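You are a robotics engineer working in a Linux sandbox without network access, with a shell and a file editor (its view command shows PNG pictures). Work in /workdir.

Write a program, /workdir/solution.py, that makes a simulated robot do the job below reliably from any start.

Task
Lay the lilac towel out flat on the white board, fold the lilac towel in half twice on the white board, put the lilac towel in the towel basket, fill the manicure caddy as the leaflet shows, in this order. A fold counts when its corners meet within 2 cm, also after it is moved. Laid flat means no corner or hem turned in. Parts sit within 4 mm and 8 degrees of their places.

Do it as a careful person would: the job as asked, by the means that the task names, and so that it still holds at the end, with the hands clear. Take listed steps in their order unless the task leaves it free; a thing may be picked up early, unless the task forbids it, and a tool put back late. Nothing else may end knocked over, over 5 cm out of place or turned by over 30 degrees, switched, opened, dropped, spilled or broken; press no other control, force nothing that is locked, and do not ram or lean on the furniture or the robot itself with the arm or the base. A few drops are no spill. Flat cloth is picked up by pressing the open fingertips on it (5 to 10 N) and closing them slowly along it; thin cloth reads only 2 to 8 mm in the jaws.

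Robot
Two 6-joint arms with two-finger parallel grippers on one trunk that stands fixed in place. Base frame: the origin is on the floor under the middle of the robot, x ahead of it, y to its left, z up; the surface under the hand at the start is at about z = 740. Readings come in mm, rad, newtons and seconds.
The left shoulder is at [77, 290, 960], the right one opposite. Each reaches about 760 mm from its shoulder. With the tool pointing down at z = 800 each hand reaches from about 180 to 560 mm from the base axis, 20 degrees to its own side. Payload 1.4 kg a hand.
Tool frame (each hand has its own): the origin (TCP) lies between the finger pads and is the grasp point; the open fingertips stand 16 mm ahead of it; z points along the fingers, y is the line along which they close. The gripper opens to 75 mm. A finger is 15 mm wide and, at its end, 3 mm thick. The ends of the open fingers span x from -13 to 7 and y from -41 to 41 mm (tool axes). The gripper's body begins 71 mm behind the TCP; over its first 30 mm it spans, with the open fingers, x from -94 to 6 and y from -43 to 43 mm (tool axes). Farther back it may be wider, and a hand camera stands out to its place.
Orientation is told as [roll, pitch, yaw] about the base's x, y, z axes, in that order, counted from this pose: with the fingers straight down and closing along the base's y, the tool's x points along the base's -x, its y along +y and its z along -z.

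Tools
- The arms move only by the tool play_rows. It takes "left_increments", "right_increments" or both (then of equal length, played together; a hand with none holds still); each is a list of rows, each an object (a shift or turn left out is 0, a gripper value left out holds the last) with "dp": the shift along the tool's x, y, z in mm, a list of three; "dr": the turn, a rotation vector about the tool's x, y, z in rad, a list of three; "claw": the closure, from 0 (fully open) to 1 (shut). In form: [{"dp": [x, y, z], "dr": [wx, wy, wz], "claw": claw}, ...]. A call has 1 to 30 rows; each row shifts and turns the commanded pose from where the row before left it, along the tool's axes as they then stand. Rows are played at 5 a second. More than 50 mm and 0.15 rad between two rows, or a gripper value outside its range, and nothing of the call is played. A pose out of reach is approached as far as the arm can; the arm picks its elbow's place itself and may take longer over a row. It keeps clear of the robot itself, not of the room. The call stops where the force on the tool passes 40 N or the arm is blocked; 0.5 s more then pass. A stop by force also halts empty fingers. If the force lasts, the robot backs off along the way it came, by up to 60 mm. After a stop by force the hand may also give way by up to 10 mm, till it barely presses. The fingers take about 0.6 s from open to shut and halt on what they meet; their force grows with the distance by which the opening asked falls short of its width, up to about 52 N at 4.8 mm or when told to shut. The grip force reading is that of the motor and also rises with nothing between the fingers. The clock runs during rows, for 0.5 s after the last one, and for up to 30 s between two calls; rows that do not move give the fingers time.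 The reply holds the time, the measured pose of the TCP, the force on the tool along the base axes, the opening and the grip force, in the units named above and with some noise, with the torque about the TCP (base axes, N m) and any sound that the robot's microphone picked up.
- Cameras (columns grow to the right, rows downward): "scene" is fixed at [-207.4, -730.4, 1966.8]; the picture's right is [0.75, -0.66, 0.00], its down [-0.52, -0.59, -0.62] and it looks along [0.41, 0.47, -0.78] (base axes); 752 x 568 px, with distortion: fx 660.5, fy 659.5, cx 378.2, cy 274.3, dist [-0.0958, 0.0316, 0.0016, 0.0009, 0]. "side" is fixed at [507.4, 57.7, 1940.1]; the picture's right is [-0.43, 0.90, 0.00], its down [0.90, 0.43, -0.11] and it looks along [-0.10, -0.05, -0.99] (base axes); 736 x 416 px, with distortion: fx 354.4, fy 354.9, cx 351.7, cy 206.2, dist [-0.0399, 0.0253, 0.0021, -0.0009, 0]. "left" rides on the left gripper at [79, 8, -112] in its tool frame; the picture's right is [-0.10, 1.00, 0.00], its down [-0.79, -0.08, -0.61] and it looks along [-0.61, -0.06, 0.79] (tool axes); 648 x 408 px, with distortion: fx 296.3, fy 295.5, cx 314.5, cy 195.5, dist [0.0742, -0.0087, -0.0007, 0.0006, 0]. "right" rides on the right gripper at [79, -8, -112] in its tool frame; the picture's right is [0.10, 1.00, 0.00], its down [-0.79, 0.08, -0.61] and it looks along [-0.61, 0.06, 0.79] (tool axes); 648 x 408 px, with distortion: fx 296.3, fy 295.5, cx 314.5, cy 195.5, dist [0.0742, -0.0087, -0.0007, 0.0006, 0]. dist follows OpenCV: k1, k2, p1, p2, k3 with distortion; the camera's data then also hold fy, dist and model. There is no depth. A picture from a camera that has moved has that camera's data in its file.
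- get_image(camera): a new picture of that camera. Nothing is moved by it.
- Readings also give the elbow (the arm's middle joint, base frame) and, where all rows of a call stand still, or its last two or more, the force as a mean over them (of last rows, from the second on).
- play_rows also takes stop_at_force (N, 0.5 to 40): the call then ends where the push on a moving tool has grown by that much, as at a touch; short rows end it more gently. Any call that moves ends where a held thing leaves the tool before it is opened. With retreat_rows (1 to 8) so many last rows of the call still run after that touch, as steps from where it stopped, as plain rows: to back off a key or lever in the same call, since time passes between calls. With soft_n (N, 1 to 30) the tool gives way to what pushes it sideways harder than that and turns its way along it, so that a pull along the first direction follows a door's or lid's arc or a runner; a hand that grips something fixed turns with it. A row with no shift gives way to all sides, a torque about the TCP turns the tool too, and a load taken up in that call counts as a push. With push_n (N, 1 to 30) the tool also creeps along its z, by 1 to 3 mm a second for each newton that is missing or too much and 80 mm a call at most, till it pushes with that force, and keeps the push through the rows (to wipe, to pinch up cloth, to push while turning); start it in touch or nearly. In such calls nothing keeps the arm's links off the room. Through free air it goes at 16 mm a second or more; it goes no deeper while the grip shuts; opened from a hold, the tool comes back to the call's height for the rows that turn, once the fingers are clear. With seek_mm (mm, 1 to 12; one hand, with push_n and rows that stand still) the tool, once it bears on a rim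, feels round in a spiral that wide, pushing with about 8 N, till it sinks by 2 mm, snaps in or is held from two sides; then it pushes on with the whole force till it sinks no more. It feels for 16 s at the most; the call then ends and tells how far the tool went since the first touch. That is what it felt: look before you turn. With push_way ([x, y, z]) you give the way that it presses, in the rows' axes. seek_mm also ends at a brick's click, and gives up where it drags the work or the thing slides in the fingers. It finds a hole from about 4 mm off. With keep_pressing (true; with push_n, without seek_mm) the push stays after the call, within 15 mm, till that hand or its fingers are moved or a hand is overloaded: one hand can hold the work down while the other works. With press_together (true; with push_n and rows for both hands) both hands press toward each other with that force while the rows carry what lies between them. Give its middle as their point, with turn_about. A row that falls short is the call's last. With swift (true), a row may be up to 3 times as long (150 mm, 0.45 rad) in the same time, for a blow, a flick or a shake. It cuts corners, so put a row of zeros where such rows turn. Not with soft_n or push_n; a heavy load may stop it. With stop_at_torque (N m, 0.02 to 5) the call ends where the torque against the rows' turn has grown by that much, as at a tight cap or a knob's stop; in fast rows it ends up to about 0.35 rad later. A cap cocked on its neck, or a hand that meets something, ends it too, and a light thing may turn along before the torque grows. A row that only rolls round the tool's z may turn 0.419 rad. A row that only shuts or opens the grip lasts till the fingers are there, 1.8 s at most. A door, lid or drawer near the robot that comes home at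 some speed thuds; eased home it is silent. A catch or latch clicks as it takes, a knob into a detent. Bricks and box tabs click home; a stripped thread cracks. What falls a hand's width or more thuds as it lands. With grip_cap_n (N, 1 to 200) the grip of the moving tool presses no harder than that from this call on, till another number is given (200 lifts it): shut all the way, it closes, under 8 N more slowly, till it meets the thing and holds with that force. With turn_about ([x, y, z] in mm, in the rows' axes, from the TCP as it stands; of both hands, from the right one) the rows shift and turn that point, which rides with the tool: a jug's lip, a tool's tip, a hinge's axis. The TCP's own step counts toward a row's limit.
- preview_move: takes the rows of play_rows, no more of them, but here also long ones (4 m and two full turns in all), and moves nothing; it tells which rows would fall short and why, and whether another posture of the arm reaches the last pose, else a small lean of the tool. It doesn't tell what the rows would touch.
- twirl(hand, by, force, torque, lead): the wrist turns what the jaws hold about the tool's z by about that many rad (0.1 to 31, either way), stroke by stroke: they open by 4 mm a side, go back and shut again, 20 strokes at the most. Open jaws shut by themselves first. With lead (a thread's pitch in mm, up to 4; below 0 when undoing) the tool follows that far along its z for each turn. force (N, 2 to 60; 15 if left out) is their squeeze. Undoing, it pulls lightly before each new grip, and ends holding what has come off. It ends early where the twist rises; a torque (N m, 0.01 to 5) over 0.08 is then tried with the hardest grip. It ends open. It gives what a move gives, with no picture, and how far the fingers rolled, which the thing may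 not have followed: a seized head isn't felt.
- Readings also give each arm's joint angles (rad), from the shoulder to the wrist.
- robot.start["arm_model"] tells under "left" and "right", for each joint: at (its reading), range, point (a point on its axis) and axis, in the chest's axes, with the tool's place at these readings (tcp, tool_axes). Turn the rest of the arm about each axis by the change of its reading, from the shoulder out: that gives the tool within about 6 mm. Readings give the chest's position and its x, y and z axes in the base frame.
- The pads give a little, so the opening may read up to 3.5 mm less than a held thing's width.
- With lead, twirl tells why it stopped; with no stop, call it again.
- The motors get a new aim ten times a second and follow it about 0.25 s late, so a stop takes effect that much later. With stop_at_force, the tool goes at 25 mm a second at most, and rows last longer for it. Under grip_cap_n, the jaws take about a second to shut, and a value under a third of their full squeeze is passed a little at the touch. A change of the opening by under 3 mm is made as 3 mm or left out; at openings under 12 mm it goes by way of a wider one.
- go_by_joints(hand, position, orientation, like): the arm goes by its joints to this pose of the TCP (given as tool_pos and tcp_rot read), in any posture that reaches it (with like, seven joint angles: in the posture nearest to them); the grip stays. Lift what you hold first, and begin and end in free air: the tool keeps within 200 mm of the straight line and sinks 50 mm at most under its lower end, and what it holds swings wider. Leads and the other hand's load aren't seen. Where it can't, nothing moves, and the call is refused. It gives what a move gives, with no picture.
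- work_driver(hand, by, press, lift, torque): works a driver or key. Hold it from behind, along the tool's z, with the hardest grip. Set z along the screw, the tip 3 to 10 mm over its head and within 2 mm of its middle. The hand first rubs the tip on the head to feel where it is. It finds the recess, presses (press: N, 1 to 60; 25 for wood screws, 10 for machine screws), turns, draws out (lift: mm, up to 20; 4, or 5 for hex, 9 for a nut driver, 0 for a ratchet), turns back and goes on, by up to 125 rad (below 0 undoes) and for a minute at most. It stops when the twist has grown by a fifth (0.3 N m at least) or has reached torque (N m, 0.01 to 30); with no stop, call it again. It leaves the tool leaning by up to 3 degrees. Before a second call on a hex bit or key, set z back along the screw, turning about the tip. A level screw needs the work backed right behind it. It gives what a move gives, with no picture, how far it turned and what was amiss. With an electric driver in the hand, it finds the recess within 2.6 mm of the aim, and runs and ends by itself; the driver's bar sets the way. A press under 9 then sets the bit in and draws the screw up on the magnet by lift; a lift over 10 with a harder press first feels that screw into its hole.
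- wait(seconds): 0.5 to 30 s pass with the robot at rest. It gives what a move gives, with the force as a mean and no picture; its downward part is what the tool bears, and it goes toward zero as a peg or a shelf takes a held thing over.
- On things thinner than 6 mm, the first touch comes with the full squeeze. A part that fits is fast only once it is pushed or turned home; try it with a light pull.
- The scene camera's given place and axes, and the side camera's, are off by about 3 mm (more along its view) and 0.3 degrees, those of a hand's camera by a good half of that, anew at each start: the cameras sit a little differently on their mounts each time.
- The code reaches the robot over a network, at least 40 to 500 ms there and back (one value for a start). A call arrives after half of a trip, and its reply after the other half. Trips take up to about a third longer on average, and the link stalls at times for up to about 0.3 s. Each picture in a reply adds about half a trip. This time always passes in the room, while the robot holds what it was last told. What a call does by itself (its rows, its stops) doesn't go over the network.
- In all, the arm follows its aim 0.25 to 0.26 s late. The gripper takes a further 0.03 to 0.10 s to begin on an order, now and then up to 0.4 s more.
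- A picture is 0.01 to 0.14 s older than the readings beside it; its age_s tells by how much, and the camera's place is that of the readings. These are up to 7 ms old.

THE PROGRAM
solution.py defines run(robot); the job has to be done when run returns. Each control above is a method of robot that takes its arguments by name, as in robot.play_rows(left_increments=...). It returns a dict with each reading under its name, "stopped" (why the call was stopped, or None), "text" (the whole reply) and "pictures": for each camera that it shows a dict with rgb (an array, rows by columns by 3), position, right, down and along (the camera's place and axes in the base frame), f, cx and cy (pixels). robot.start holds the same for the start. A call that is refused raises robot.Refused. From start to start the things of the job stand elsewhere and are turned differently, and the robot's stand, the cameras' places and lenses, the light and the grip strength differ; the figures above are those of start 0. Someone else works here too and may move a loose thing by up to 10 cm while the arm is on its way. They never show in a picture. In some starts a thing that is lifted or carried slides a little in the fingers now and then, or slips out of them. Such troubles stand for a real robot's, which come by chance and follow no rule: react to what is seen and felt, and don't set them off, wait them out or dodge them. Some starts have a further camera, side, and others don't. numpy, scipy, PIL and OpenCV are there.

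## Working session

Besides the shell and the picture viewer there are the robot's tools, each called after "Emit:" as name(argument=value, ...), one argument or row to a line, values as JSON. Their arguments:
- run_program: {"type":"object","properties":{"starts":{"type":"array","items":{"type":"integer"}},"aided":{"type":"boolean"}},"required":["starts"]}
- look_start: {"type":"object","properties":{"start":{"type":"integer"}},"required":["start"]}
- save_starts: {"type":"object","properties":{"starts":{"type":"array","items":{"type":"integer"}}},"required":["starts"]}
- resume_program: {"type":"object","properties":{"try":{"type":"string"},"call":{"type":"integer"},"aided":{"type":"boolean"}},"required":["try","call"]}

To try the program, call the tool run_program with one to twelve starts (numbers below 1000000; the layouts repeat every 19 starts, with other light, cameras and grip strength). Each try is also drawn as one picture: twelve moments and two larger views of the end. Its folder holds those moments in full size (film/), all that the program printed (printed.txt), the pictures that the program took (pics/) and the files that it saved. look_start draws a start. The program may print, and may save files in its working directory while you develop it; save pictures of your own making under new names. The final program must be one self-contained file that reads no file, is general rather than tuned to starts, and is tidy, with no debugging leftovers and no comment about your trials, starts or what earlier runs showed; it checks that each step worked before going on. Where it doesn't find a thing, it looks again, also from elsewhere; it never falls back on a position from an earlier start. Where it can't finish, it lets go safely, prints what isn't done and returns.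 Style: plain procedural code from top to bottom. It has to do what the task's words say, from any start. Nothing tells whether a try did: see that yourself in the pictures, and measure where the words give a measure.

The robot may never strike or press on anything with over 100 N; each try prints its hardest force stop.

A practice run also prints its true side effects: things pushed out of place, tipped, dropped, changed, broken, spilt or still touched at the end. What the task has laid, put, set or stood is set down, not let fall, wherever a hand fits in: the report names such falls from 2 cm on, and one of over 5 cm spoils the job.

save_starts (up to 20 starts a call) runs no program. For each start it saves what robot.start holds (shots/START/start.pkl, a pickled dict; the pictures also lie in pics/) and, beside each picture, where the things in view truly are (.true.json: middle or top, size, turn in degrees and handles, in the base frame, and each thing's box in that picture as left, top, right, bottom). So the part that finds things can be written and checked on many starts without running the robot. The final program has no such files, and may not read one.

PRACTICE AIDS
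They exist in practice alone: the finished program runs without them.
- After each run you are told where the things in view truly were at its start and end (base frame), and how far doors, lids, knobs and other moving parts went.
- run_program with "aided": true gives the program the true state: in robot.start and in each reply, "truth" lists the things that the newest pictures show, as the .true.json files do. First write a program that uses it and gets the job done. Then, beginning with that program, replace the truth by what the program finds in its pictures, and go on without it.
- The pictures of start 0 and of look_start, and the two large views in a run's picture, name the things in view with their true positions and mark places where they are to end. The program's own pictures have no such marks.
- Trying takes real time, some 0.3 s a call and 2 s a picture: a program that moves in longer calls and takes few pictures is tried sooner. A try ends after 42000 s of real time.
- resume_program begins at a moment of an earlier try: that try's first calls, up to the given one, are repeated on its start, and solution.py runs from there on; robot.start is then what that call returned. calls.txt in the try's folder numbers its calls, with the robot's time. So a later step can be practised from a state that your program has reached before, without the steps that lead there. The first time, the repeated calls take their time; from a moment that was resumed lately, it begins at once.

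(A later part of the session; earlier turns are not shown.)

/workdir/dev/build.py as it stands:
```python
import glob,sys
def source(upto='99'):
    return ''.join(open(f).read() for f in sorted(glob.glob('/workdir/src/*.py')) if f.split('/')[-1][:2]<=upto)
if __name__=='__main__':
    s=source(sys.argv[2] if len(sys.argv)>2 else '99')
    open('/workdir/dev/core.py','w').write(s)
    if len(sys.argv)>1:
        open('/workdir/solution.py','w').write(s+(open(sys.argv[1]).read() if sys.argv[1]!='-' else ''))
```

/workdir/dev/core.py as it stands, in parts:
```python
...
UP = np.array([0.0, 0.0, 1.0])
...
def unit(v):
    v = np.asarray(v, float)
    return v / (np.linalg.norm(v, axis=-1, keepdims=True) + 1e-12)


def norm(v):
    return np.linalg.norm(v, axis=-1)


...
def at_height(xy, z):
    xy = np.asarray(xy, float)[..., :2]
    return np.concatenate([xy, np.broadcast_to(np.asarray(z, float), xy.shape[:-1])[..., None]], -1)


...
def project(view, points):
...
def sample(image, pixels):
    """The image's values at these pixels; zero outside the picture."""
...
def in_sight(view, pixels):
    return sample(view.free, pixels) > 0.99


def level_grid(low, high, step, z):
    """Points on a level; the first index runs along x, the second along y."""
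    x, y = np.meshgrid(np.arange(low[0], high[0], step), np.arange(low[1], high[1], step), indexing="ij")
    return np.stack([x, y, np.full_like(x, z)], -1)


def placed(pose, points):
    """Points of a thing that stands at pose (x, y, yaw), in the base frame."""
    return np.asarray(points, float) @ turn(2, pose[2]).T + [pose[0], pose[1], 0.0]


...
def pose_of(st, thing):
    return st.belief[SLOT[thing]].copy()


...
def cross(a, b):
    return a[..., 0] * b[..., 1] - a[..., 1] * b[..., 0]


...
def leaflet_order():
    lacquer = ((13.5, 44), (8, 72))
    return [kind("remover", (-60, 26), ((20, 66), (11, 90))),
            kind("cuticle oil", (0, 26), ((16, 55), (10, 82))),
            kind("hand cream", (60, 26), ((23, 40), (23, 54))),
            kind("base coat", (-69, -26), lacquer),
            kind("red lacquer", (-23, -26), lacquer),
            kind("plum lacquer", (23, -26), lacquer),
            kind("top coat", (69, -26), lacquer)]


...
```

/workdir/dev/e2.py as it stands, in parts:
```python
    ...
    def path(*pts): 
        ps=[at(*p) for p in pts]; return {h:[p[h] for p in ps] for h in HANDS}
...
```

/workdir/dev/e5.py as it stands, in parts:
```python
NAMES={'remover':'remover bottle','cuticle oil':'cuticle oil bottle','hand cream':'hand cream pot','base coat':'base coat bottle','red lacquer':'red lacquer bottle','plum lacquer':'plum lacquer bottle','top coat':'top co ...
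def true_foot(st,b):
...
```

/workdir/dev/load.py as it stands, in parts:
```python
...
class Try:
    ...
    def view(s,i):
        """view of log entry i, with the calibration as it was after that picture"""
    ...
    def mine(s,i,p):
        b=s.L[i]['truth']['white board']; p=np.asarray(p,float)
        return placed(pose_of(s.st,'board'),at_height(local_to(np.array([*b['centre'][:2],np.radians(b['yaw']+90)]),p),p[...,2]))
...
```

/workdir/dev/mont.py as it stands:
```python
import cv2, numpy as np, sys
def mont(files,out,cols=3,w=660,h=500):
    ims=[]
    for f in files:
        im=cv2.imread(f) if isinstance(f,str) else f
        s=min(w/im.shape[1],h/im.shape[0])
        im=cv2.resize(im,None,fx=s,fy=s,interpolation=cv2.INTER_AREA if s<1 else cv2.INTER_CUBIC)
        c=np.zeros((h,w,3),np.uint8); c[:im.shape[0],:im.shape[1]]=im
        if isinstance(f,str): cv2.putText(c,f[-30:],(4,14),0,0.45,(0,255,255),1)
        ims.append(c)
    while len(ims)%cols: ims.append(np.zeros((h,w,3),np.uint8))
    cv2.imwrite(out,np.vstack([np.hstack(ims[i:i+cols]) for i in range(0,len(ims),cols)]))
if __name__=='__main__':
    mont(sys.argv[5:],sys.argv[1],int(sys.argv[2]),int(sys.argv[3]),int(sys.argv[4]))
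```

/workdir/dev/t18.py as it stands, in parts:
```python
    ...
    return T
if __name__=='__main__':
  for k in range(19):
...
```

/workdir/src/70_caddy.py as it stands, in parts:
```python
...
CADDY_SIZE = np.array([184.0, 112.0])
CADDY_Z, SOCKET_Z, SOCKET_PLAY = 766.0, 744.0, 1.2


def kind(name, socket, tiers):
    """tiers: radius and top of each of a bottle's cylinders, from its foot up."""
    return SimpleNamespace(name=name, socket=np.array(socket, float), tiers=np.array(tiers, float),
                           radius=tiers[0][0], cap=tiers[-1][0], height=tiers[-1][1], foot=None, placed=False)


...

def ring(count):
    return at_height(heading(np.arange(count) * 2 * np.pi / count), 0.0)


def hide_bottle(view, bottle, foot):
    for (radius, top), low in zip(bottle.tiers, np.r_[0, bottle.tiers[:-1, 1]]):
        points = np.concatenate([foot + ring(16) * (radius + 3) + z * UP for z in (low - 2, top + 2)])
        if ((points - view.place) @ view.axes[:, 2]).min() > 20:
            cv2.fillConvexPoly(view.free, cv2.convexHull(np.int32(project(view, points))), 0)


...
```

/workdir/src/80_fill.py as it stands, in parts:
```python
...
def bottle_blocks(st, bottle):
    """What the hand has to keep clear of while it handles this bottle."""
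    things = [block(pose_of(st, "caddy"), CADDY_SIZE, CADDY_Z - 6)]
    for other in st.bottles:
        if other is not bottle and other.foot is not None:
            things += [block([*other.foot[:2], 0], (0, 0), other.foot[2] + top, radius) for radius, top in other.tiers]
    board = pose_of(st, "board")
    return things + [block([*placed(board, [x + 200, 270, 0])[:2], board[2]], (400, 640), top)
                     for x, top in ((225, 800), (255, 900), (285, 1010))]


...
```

View /workdir/v/m1.png

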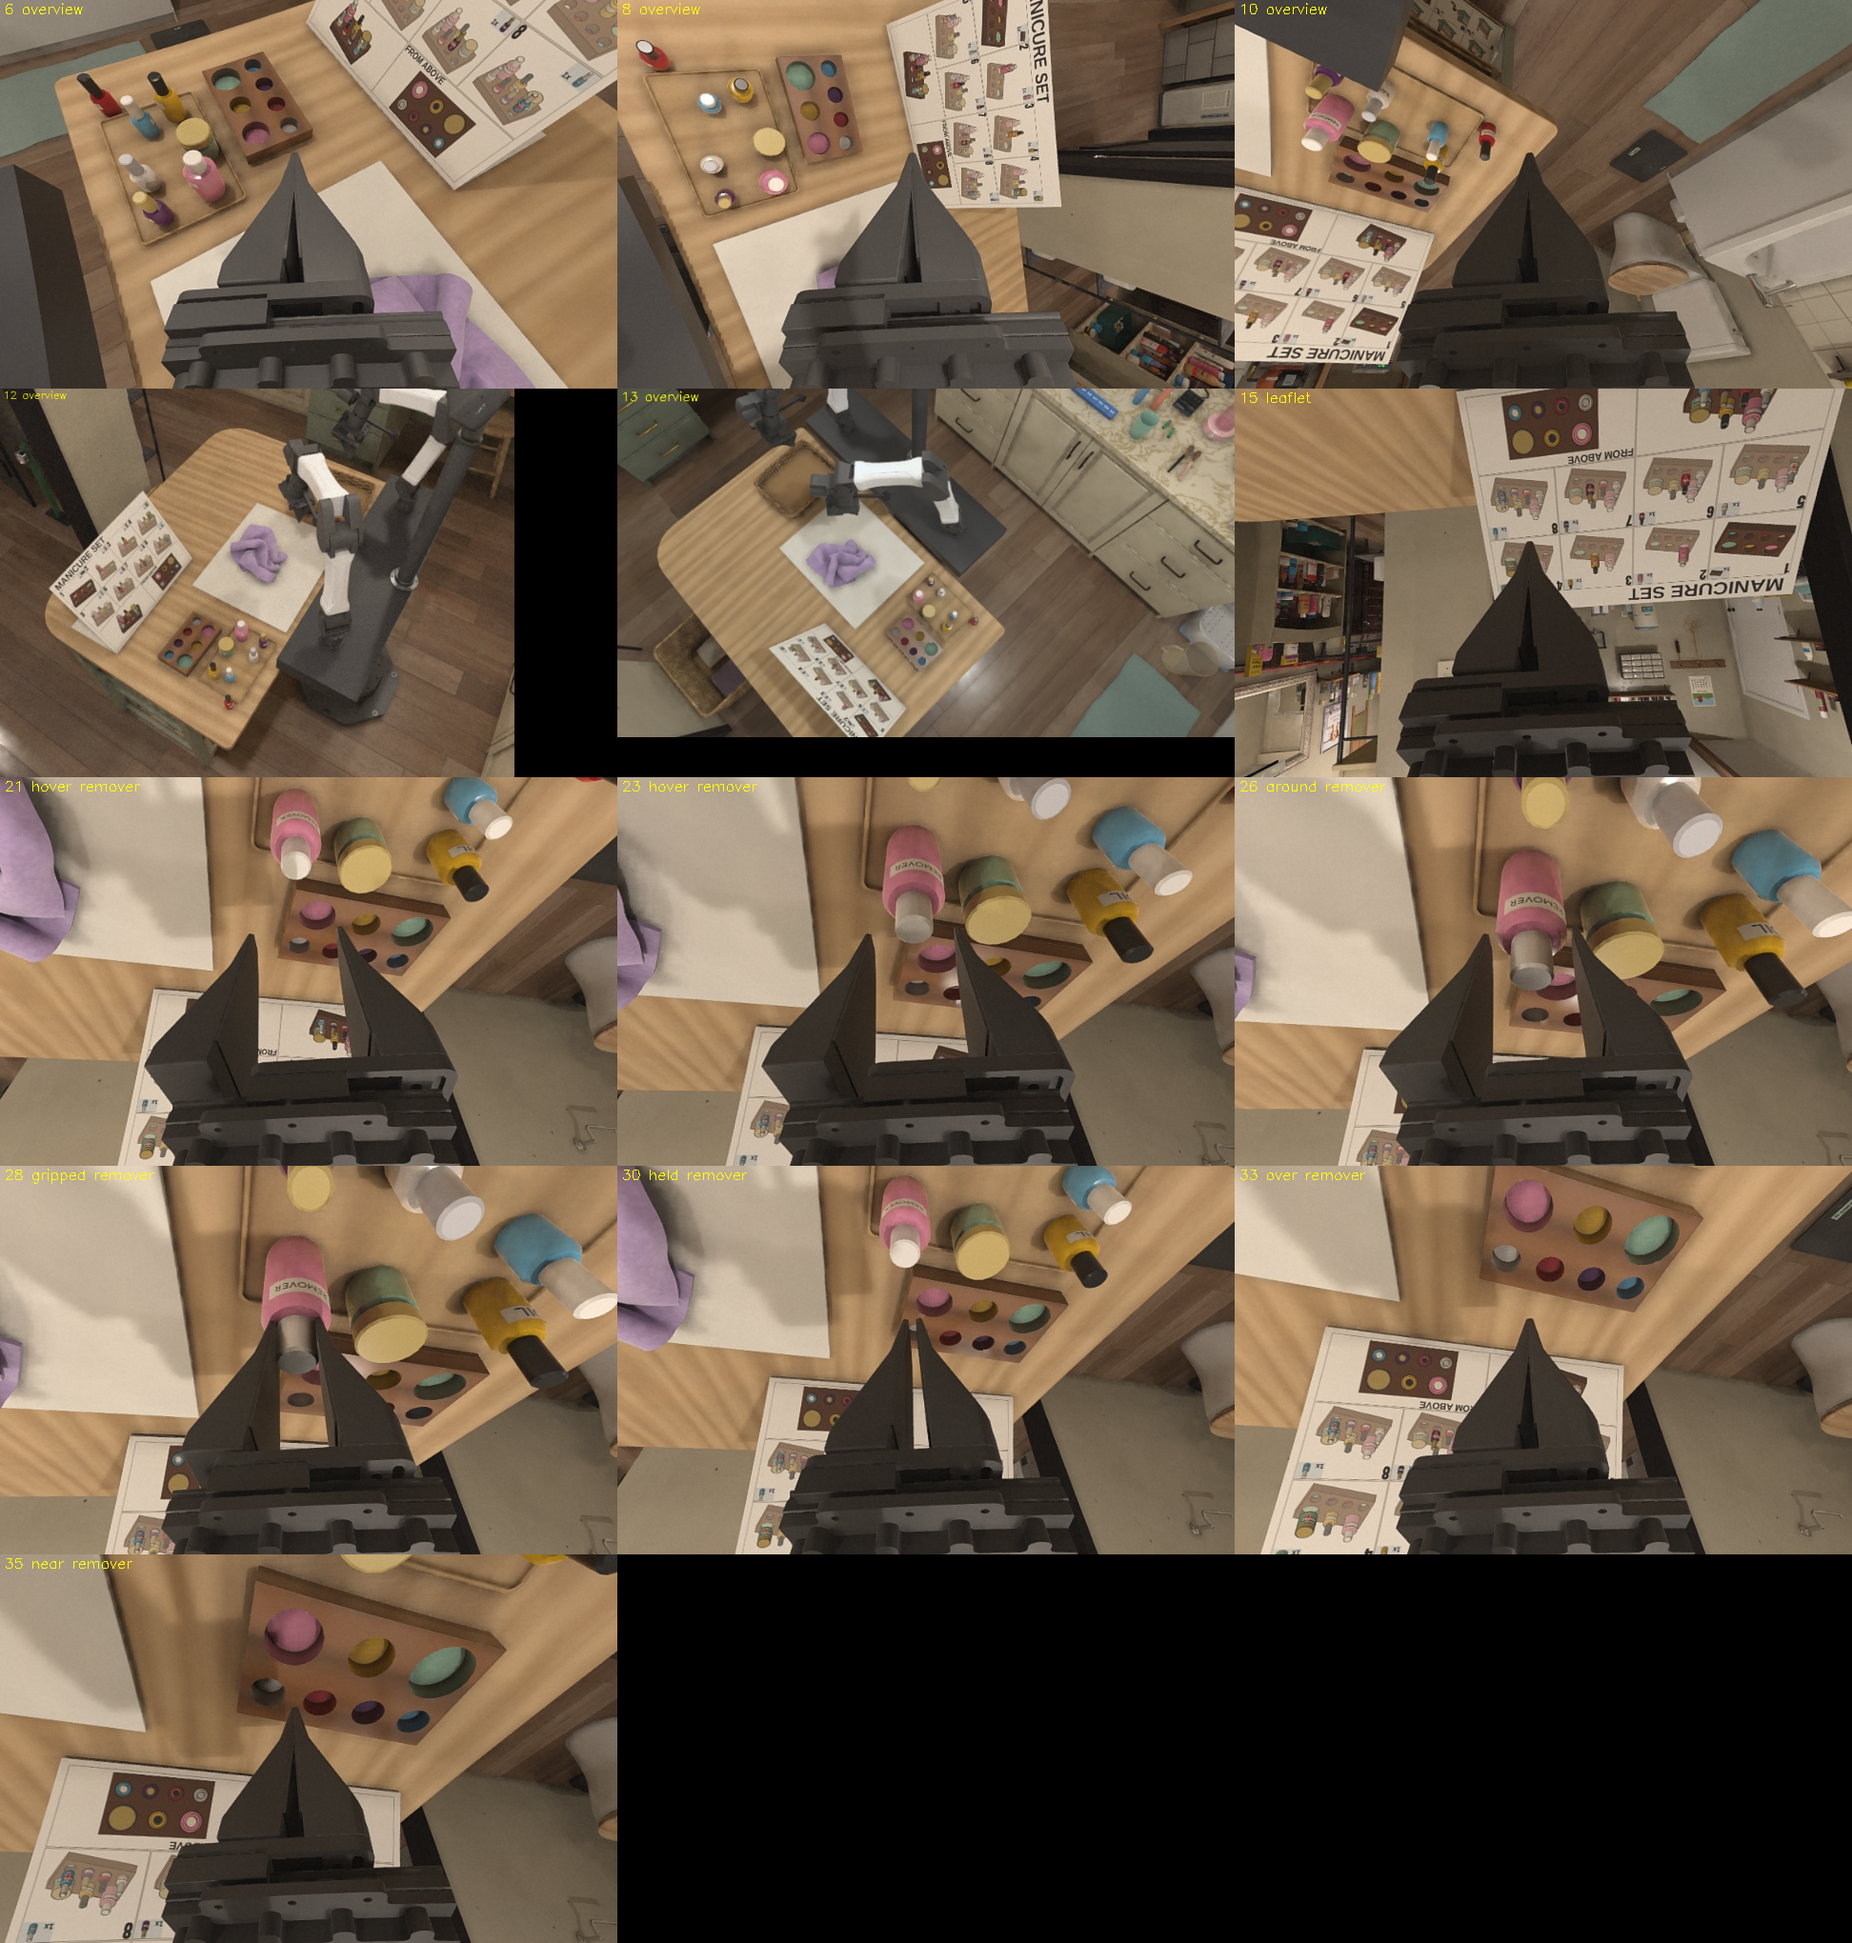

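```bash
cd /workdir; cat > dev/t21.py <<'E'
from load import *
NAMES={'remover':'remover bottle','cuticle oil':'cuticle oil bottle','hand cream':'hand cream pot','base coat':'base coat bottle','red lacquer':'red lacquer bottle','plum lacquer':'plum lacquer bottle','top coat':'top coat bottle'}
def foot_of(T,i,b):
    t=T.L[i]['truth'][NAMES[b.name]]; return T.mine(i,[*t['centre'][:2],t['centre'][2]-b.height/2])
if __name__=='__main__':
    best={}
    for k in (3,8,16,2):
        T=Try('/workdir/runs/011_start%d'%k)
        for i in T.shots:
            if not T.L[i]['tag'].startswith(('around','hover','seated','near')): continue
            v=T.view(i)
            for b in leaflet_order():
                f=foot_of(T,i,b)
                if f[2]>745: continue
                pts=f+np.array([[x,y,z] for x in(-20,20) for y in(-20,20) for z in(0,b.height)])
                if not in_sight(v,project(v,pts)).all(): continue
                d=v.place-(f+40*UP); s=unit(d)[2]+norm(d)/400
                side=unit(np.cross(d,UP)); u,z=np.meshgrid(np.arange(-35,35,0.25),np.arange(115,-25,-0.25))
                best.setdefault(b.name,[]).append((s,k,unit(d)[2],sample(v.rgb,project(v,f+u[...,None]*side+z[...,None]*UP))[...,::-1].astype(np.uint8)))
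    ims=[]
    for r in range(2):
      for b in leaflet_order():
        c=sorted(best[b.name],key=lambda a:a[0]); a=c[0] if r==0 else [x for x in c if x[1]!=c[0][1]][0]; im=np.ascontiguousarray(a[3])
        for z in range(0,100,10): cv2.line(im,(0,(115-z)*4),(30,(115-z)*4),(0,255,0),1); cv2.putText(im,str(z),(30,(115-z)*4+4),0,0.4,(0,255,0),1)
        cv2.putText(im,'%d el %.2f'%(a[1],a[2]),(4,14),0,0.5,(0,255,255),1); ims.append(im)
    mont(ims,'/workdir/v/m1.png',7,280,560)
E
cd dev; python3 t21.py
```

```text
Traceback (most recent call last):
  File "/workdir/dev/t21.py", line 23, in <module>
    c=sorted(best[b.name],key=lambda a:a[0]); a=c[0] if r==0 else [x for x in c if x[1]!=c[0][1]][0]; im=np.ascontiguousarray(a[3])
             ~~~~^^^^^^^^
KeyError: 'cuticle oil'
```

View /workdir/v/m1.png

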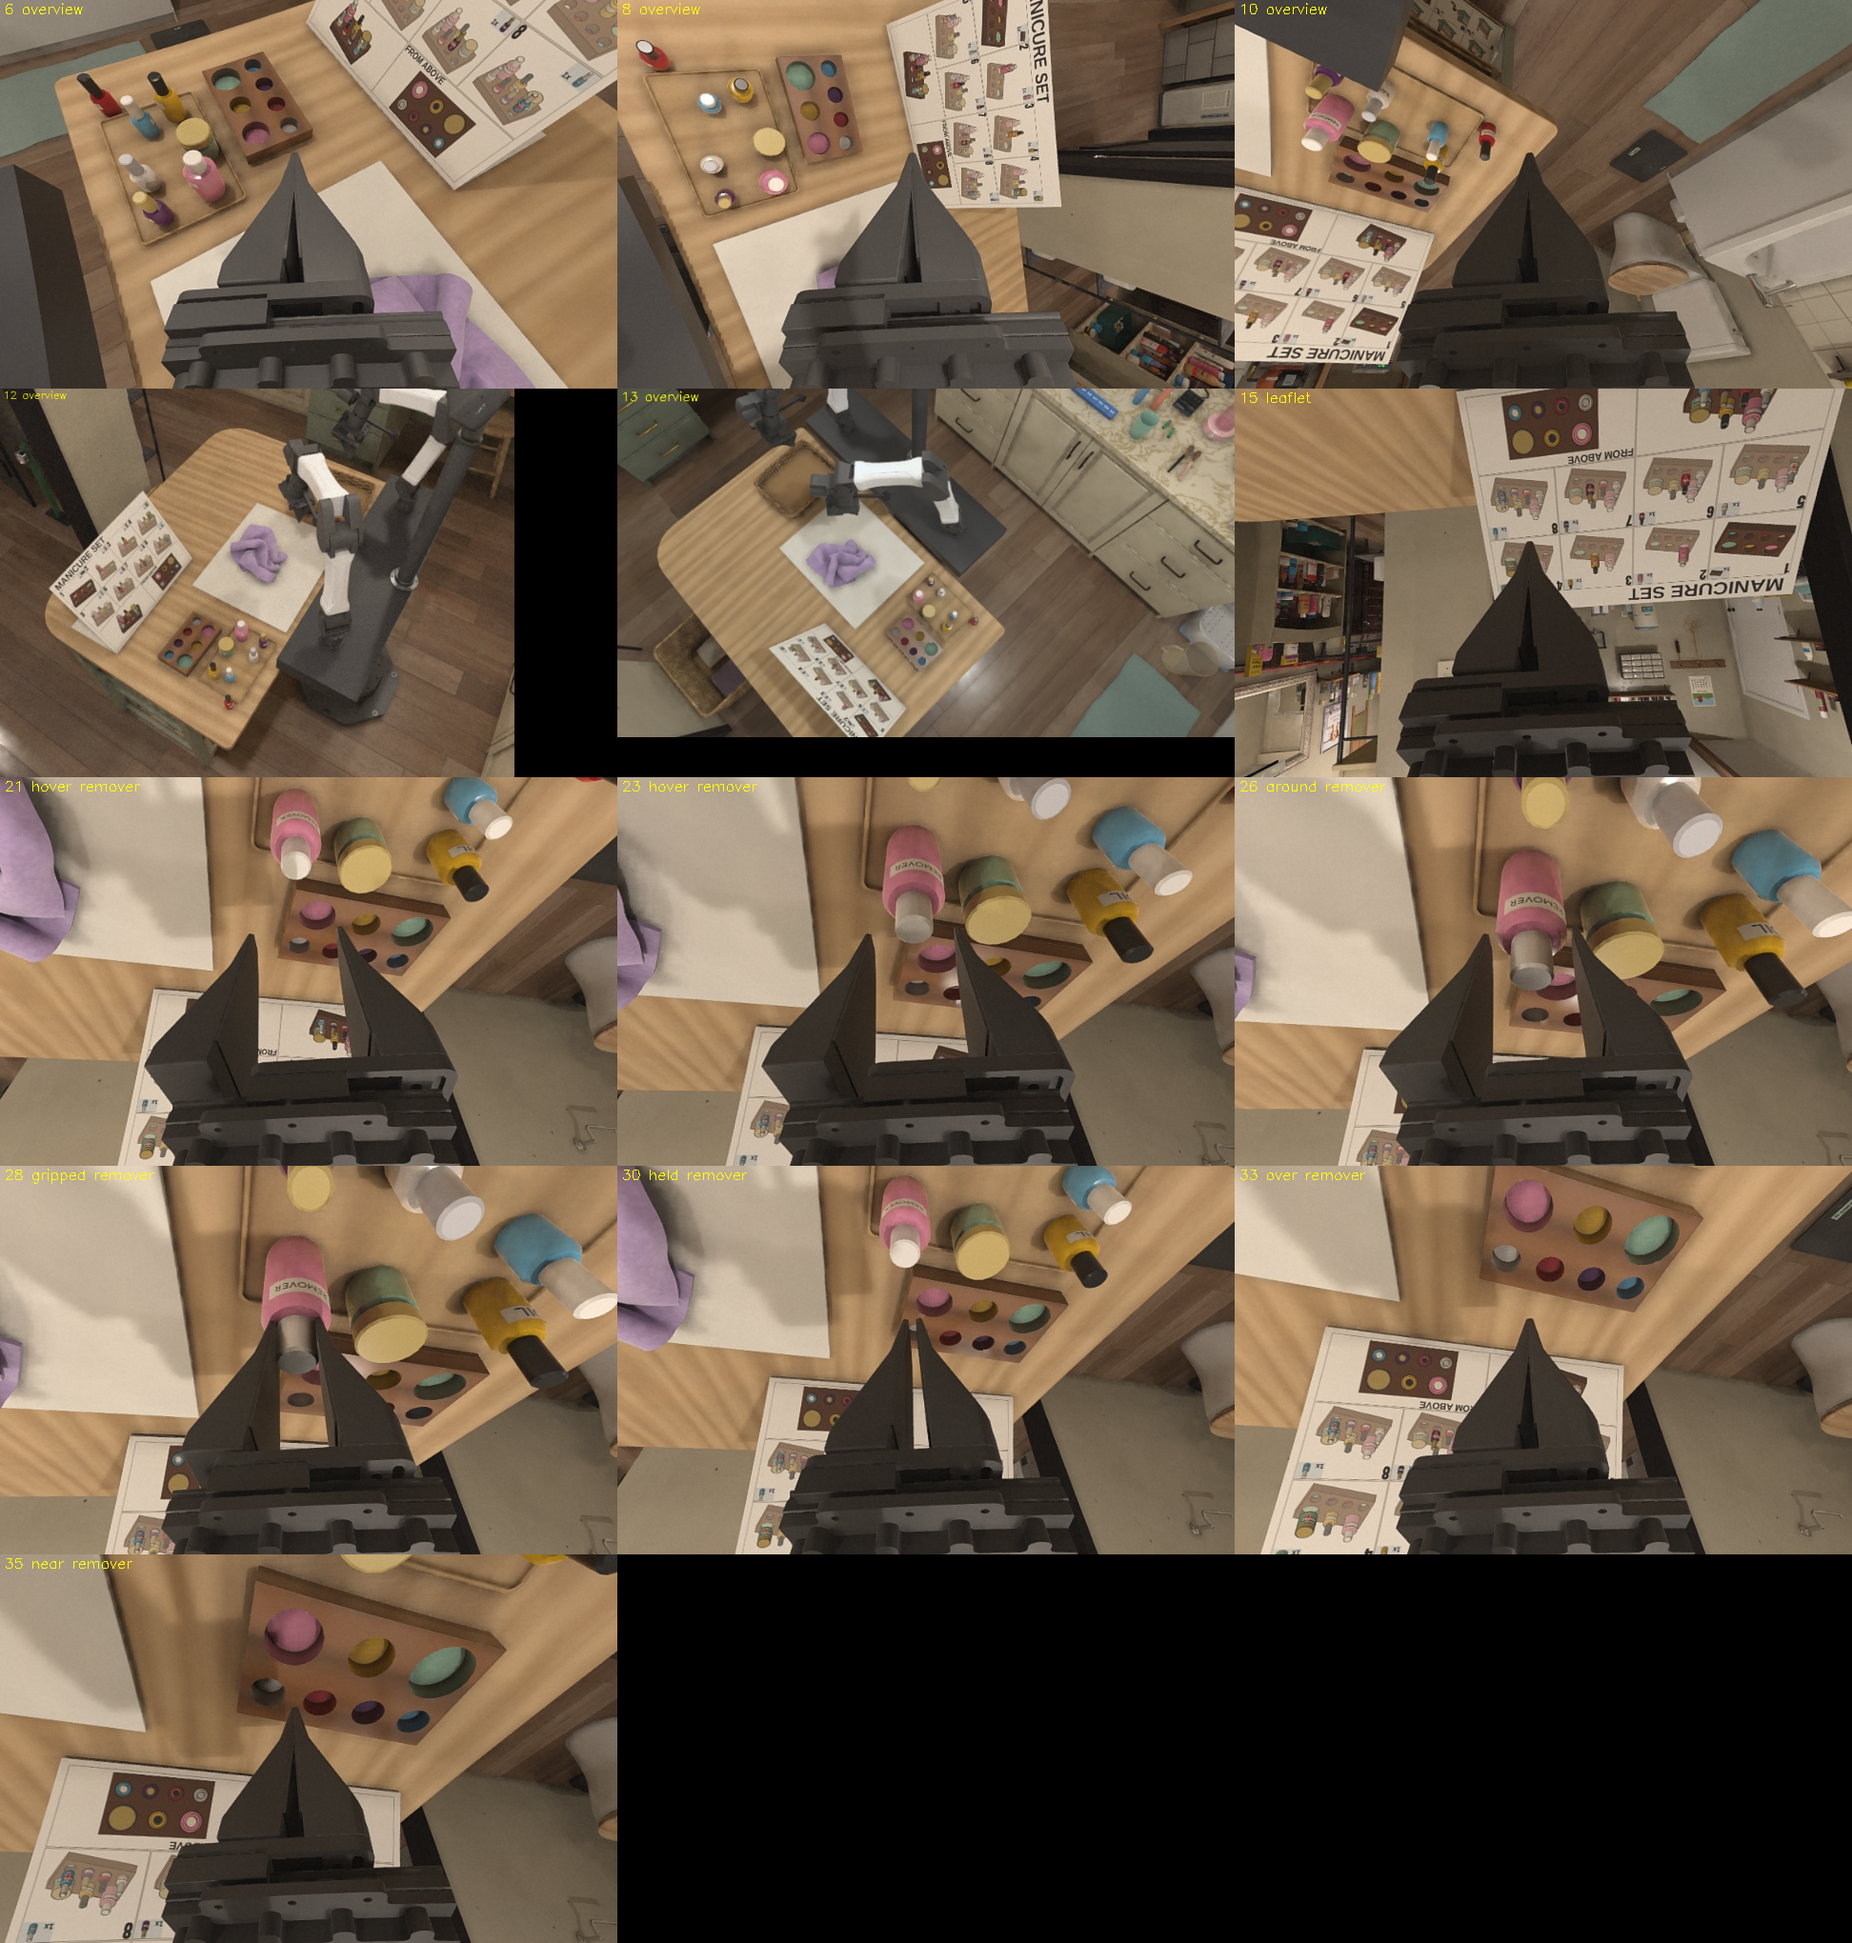

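```bash
cd /workdir/dev; python3 - <<'E'
from load import *
from t21 import *
T=Try('/workdir/runs/011_start3'); print(len(T.shots),len(glob.glob(T.d+'/pics/*.png')),[(i+1,os.path.basename(f)) for i,f in T.file.items()][:12])
i=[i for i in T.shots if T.L[i]['tag'].startswith('around cut')][0]; v=T.view(i); b=leaflet_order()[1]; f=foot_of(T,i,b); print(f,v.place,v.tool,project(v,f))
E
```

```text
80 84 [(3, '004_left.png'), (5, '007_left.png'), (7, '009_left.png'), (9, '012_left.png'), (11, '015_left.png'), (13, '017_scene.png'), (14, '018_side.png'), (16, '020_left.png'), (18, '023_left.png'), (20, '025_left.png'), (22, '028_left.png'), (24, '030_left.png')]
[466.6 376.9 744. ] [338.5 361.5 864.7] [465.  377.  814.6] [304.9  58.9]
```

```bash
cd /workdir/dev; sed -i 's/for x in(-20,20) for y in(-20,20) for z in(0,b.height)/for x in(-8,8) for y in(-8,8) for z in(0,b.height*0.5,b.height)/; s/if not in_sight(v,project(v,pts)).all(): continue/if in_sight(v,project(v,pts)).mean()<0.9: continue/; s/for k in (3,8,16,2)/for k in (3,8,16,2,12,14)/' t21.py; python3 t21.py && echo ok
```

```text
ok
```

View /workdir/v/m1.png

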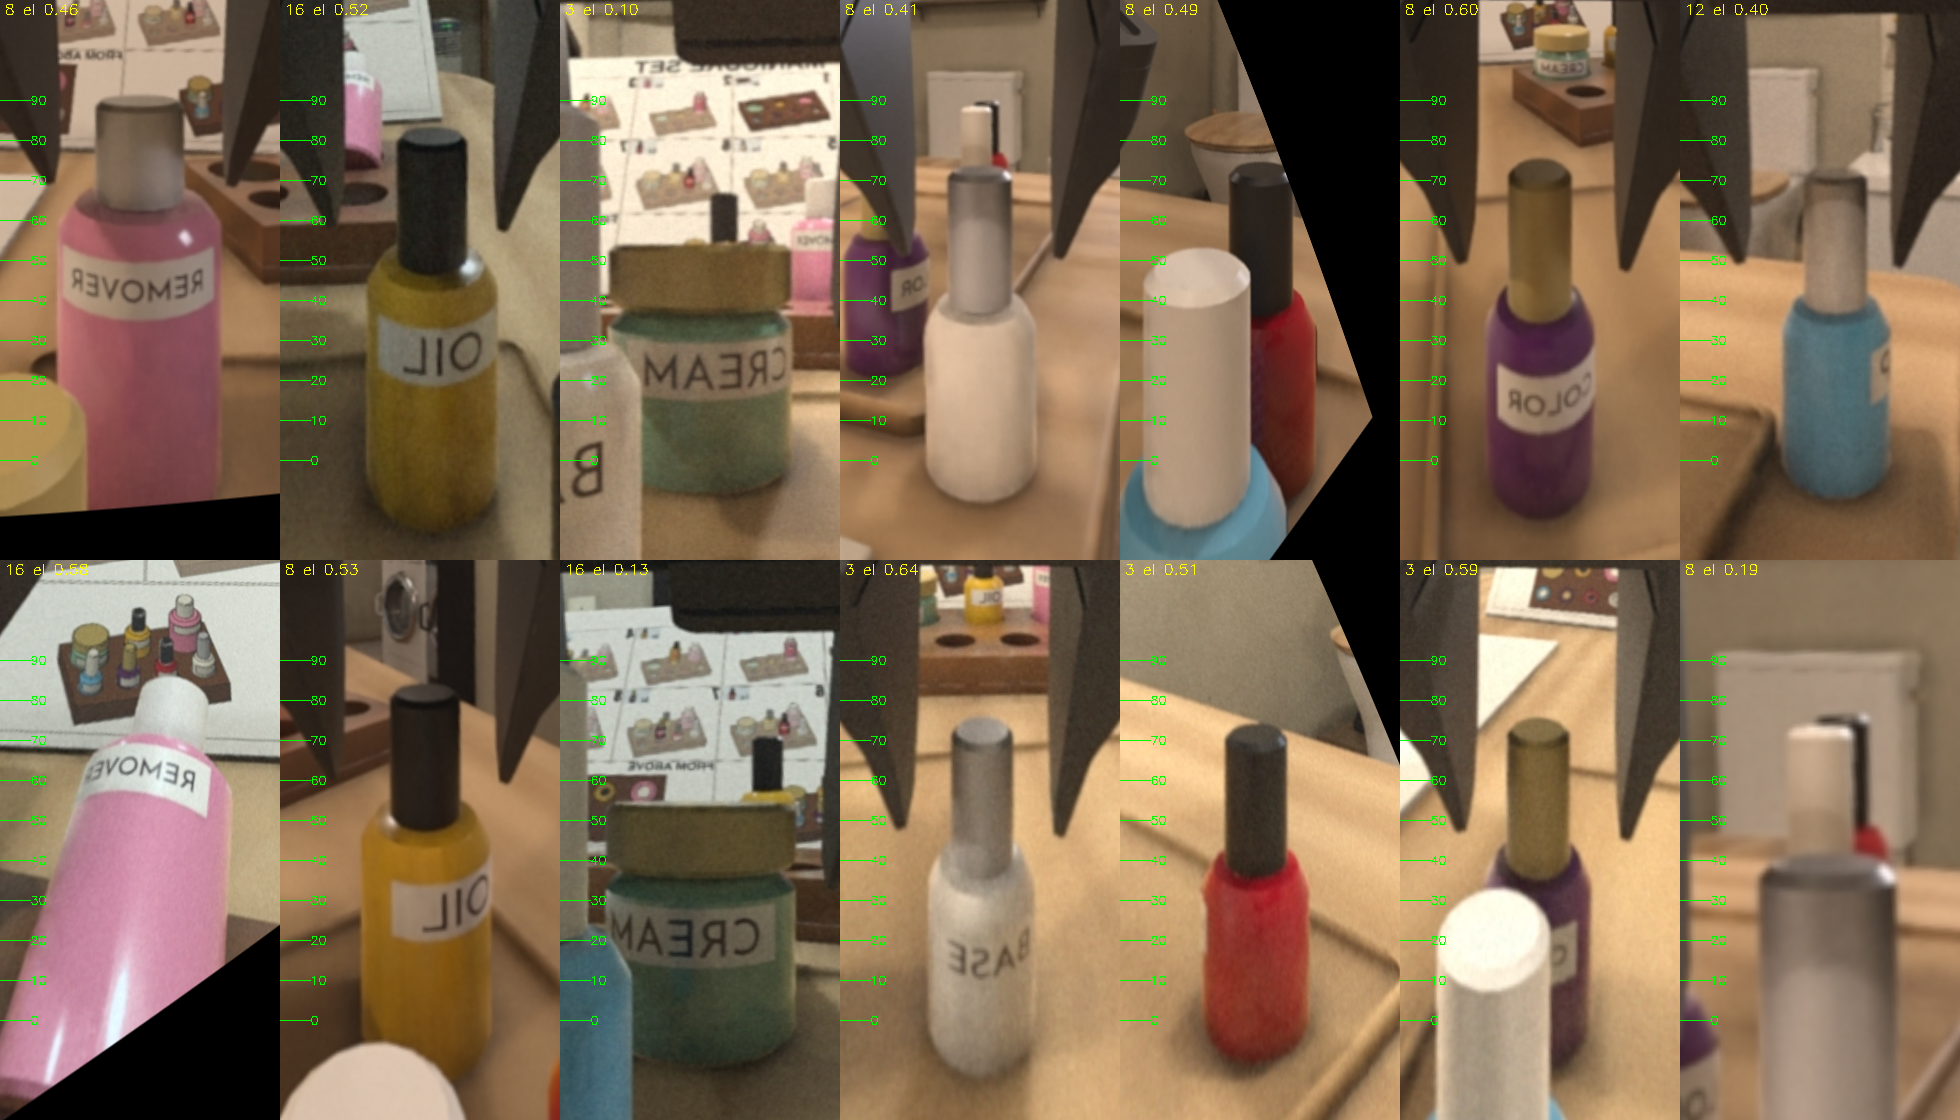

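```bash
cd /workdir; python3 - <<'E'
s=open('src/70_caddy.py').read()
a=s.index('def kind('); b=s.index('def ring(')
s=s[:a]+'''def kind(name, socket, radius, shoulder, neck, cap, height):
    """A bottle: its body's radius up to the shoulder, its cap's radius from the neck up."""
    return SimpleNamespace(name=name, socket=np.array(socket, float), radius=radius, shoulder=shoulder, neck=neck, cap=cap,
                           height=height, tiers=((radius, 0, neck - 2), (cap, neck, height)), foot=None, placed=False)


def leaflet_order():
    lacquer = (13.5, 35, 40, 7.7, 72)
    return [kind("remover", (-60, 26), 20.0, 62, 68, 11.0, 90),
            kind("cuticle oil", (0, 26), 16.0, 46, 52, 8.6, 82),
            kind("hand cream", (60, 26), 23.0, 35, 39, 23.0, 54),
            kind("base coat", (-69, -26), *lacquer),
            kind("red lacquer", (-23, -26), *lacquer),
            kind("plum lacquer", (23, -26), *lacquer),
            kind("top coat", (69, -26), *lacquer)]


'''+s[b:]
s=s.replace("for (radius, top), low in zip(bottle.tiers, np.r_[0, bottle.tiers[:-1, 1]]):","for radius, low, top in bottle.tiers:").replace("766.0, 744.0, 1.2","766.0, 748.0, 1.2")
open('src/70_caddy.py','w').write(s)
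s=open('src/80_fill.py').read()
s=s.replace("for radius, top in other.tiers","for radius, _, top in other.tiers")
open('src/80_fill.py','w').write(s)
E
python3 dev/build.py; cd dev; cat > t22.py <<'E'
from load import *
from t21 import *
S={}; W=[]
for d in sorted(glob.glob('/workdir/runs/011_start*')):
    T=Try(d); white=None; ws=[]
    for i in T.shots:
        tag=T.L[i]['tag']
        if T.L[i]['kw']['camera']!='left' or not tag.startswith(('board','overview','hover','caddy')): continue
        v=T.view(i); B=pose_of(T.st,'board')
        px=project(v,placed(B,level_grid((-170,120),(170,210),10,745).reshape(-1,3))); ok=in_sight(v,px)
        if ok.sum()>30:
            c=sample(v.soft,px)[ok]; c=c[c.sum(1)>np.percentile(c.sum(1),50)]; w=np.median(c,0); ws.append(w)
            if tag in('board','overview'): white=w
        if tag=='board': continue
        for b in leaflet_order():
            f=foot_of(T,i,b); to=unit((v.place-f)*[1,1,0]); side=np.cross(UP,to)
            if f[2]>745: continue
            def put(n,p):
                px=project(v,np.array(p)); ok=in_sight(v,px); S.setdefault(n,[]).extend(np.log(sample(v.soft,px)[ok]/white))
            put(b.name+' body',[f+z*b.shoulder*UP+b.radius*(to*np.cos(a)+side*np.sin(a)) for z in(0.2,0.4,1.0) for a in(-0.5,0,0.5)])
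            put(b.name+' cap',[f+z*UP+b.cap*(to*np.cos(a)+side*np.sin(a)) for z in((b.neck+b.height)/2,) for a in(-0.3,0,0.3)])
            put(b.name+' top',[f+b.height*UP])
            put('wood',[f+side*s*(b.radius+9) for s in(-1,1)])
            if tag in('caddy',):
                c=at_height(b.socket,CADDY_Z); C=pose_of(T.st,'caddy')
                put(b.name+' socket',placed(C,c+ring(6)*b.radius*0.55)); put('caddy',placed(C,c+ring(6)*(b.radius+6)))
    ws=np.array(ws); print(T.k,np.median(ws,0),np.percentile(ws[:,1],[0,25,75,100]),np.log(ws[:,0]/ws[:,2]).std().round(3))
np.set_printoptions(precision=2)
for n in sorted(S):
    a=np.array(S[n]); f=np.c_[a[:,0]-a[:,1],a[:,2]-a[:,1],a.mean(1)]; q=np.percentile(f,[16,50,84],axis=0); print('%-20s'%n,len(a),q[1],(q[2]-q[0])/2)
E
python3 t22.py
```

```text
0 [221.3 205.6 192.3] [183.3 202.6 218.8 231.5] 0.009
1 [250.5 233.3 211.3] [197.6 225.7 241.4 242.5] 0.015
10 [226.4 211.6 188. ] [178.7 200.1 230.8 242.2] 0.016
12 [218.6 194.5 170.3] [155.2 186.6 197.8 222. ] 0.015
14 [215.9 200.6 176.2] [181.7 193.  204.8 210.9] 0.005
16 [214.1 220.8 211.6] [203.3 215.7 226.5 244.6] 0.004
17 [235.  211.4 186.4] [187.1 193.2 215.  230.1] 0.008
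2 [204.1 193.6 172. ] [168.8 184.9 203.5 215.6] 0.012
3 [257.2 248.3 223.6] [239.2 243.8 255.9 257.3] 0.038
4 [226.9 209.8 187.5] [192.6 200.7 215.5 228.1] 0.005
8 [222.2 196.7 170.9] [180.3 184.1 204.3 212.3] 0.004
9 [249.7 219.3 184.8] [184.3 209.4 227.3 241.6] 0.029
base coat body       487 [ 0.07 -0.07 -0.46] [0.04 0.05 0.29]
base coat cap        180 [ 0.05 -0.   -0.53] [0.03 0.04 0.22]
base coat socket     144 [ 0.08 -0.04 -1.09] [0.06 0.04 0.43]
base coat top        64 [-0.01  0.06 -0.06] [0.01 0.01 0.19]
caddy                978 [ 0.27 -0.21 -0.79] [0.03 0.05 0.16]
cuticle oil body     529 [ 0.25 -0.87 -0.88] [0.06 0.38 0.26]
cuticle oil cap      190 [ 0.16 -0.19 -1.6 ] [0.06 0.18 0.22]
cuticle oil socket   139 [ 0.24 -0.68 -1.31] [0.05 0.1  0.44]
cuticle oil top      65 [ 0.01  0.02 -1.2 ] [0.02 0.03 0.31]
hand cream body      674 [ 0.   -0.21 -0.75] [0.1  0.08 0.26]
hand cream cap       242 [ 0.16 -0.44 -0.77] [0.06 0.1  0.22]
hand cream socket    141 [-0.19 -0.1  -0.81] [0.1  0.04 0.52]
hand cream top       91 [ 0.09 -0.37 -0.26] [0.02 0.05 0.17]
plum lacquer body    637 [ 0.35  0.15 -1.14] [0.14 0.23 0.27]
plum lacquer cap     221 [ 0.16 -0.44 -0.77] [0.02 0.05 0.16]
plum lacquer socket  128 [ 0.3   0.22 -1.71] [0.06 0.13 0.45]
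plum lacquer top     76 [ 0.09 -0.36 -0.26] [0.02 0.05 0.18]
red lacquer body     667 [ 0.78 -0.14 -1.17] [0.41 0.13 0.32]
red lacquer cap      247 [ 0.2  -0.16 -1.6 ] [0.12 0.06 0.2 ]
red lacquer socket   144 [ 0.72  0.06 -1.57] [0.1  0.12 0.37]
red lacquer top      87 [ 0.01  0.03 -1.21] [0.02 0.03 0.28]
remover body         544 [ 0.42  0.1  -0.6 ] [0.07 0.09 0.22]
remover cap          193 [ 0.08 -0.02 -0.32] [0.03 0.03 0.14]
remover socket       144 [ 0.42  0.18 -0.83] [0.04 0.07 0.49]
remover top          63 [-0.01  0.02  0.07] [0.04 0.03 0.24]
top coat body        839 [-0.25  0.11 -0.74] [0.15 0.07 0.22]
top coat cap         313 [ 0.06 -0.06 -0.36] [0.02 0.04 0.15]
top coat socket      139 [-0.23  0.17 -1.33] [0.14 0.05 0.46]
top coat top         107 [-0.01  0.02  0.07] [0.04 0.03 0.14]
wood                 1003 [ 0.16 -0.23 -0.57] [0.03 0.04 0.22]
```

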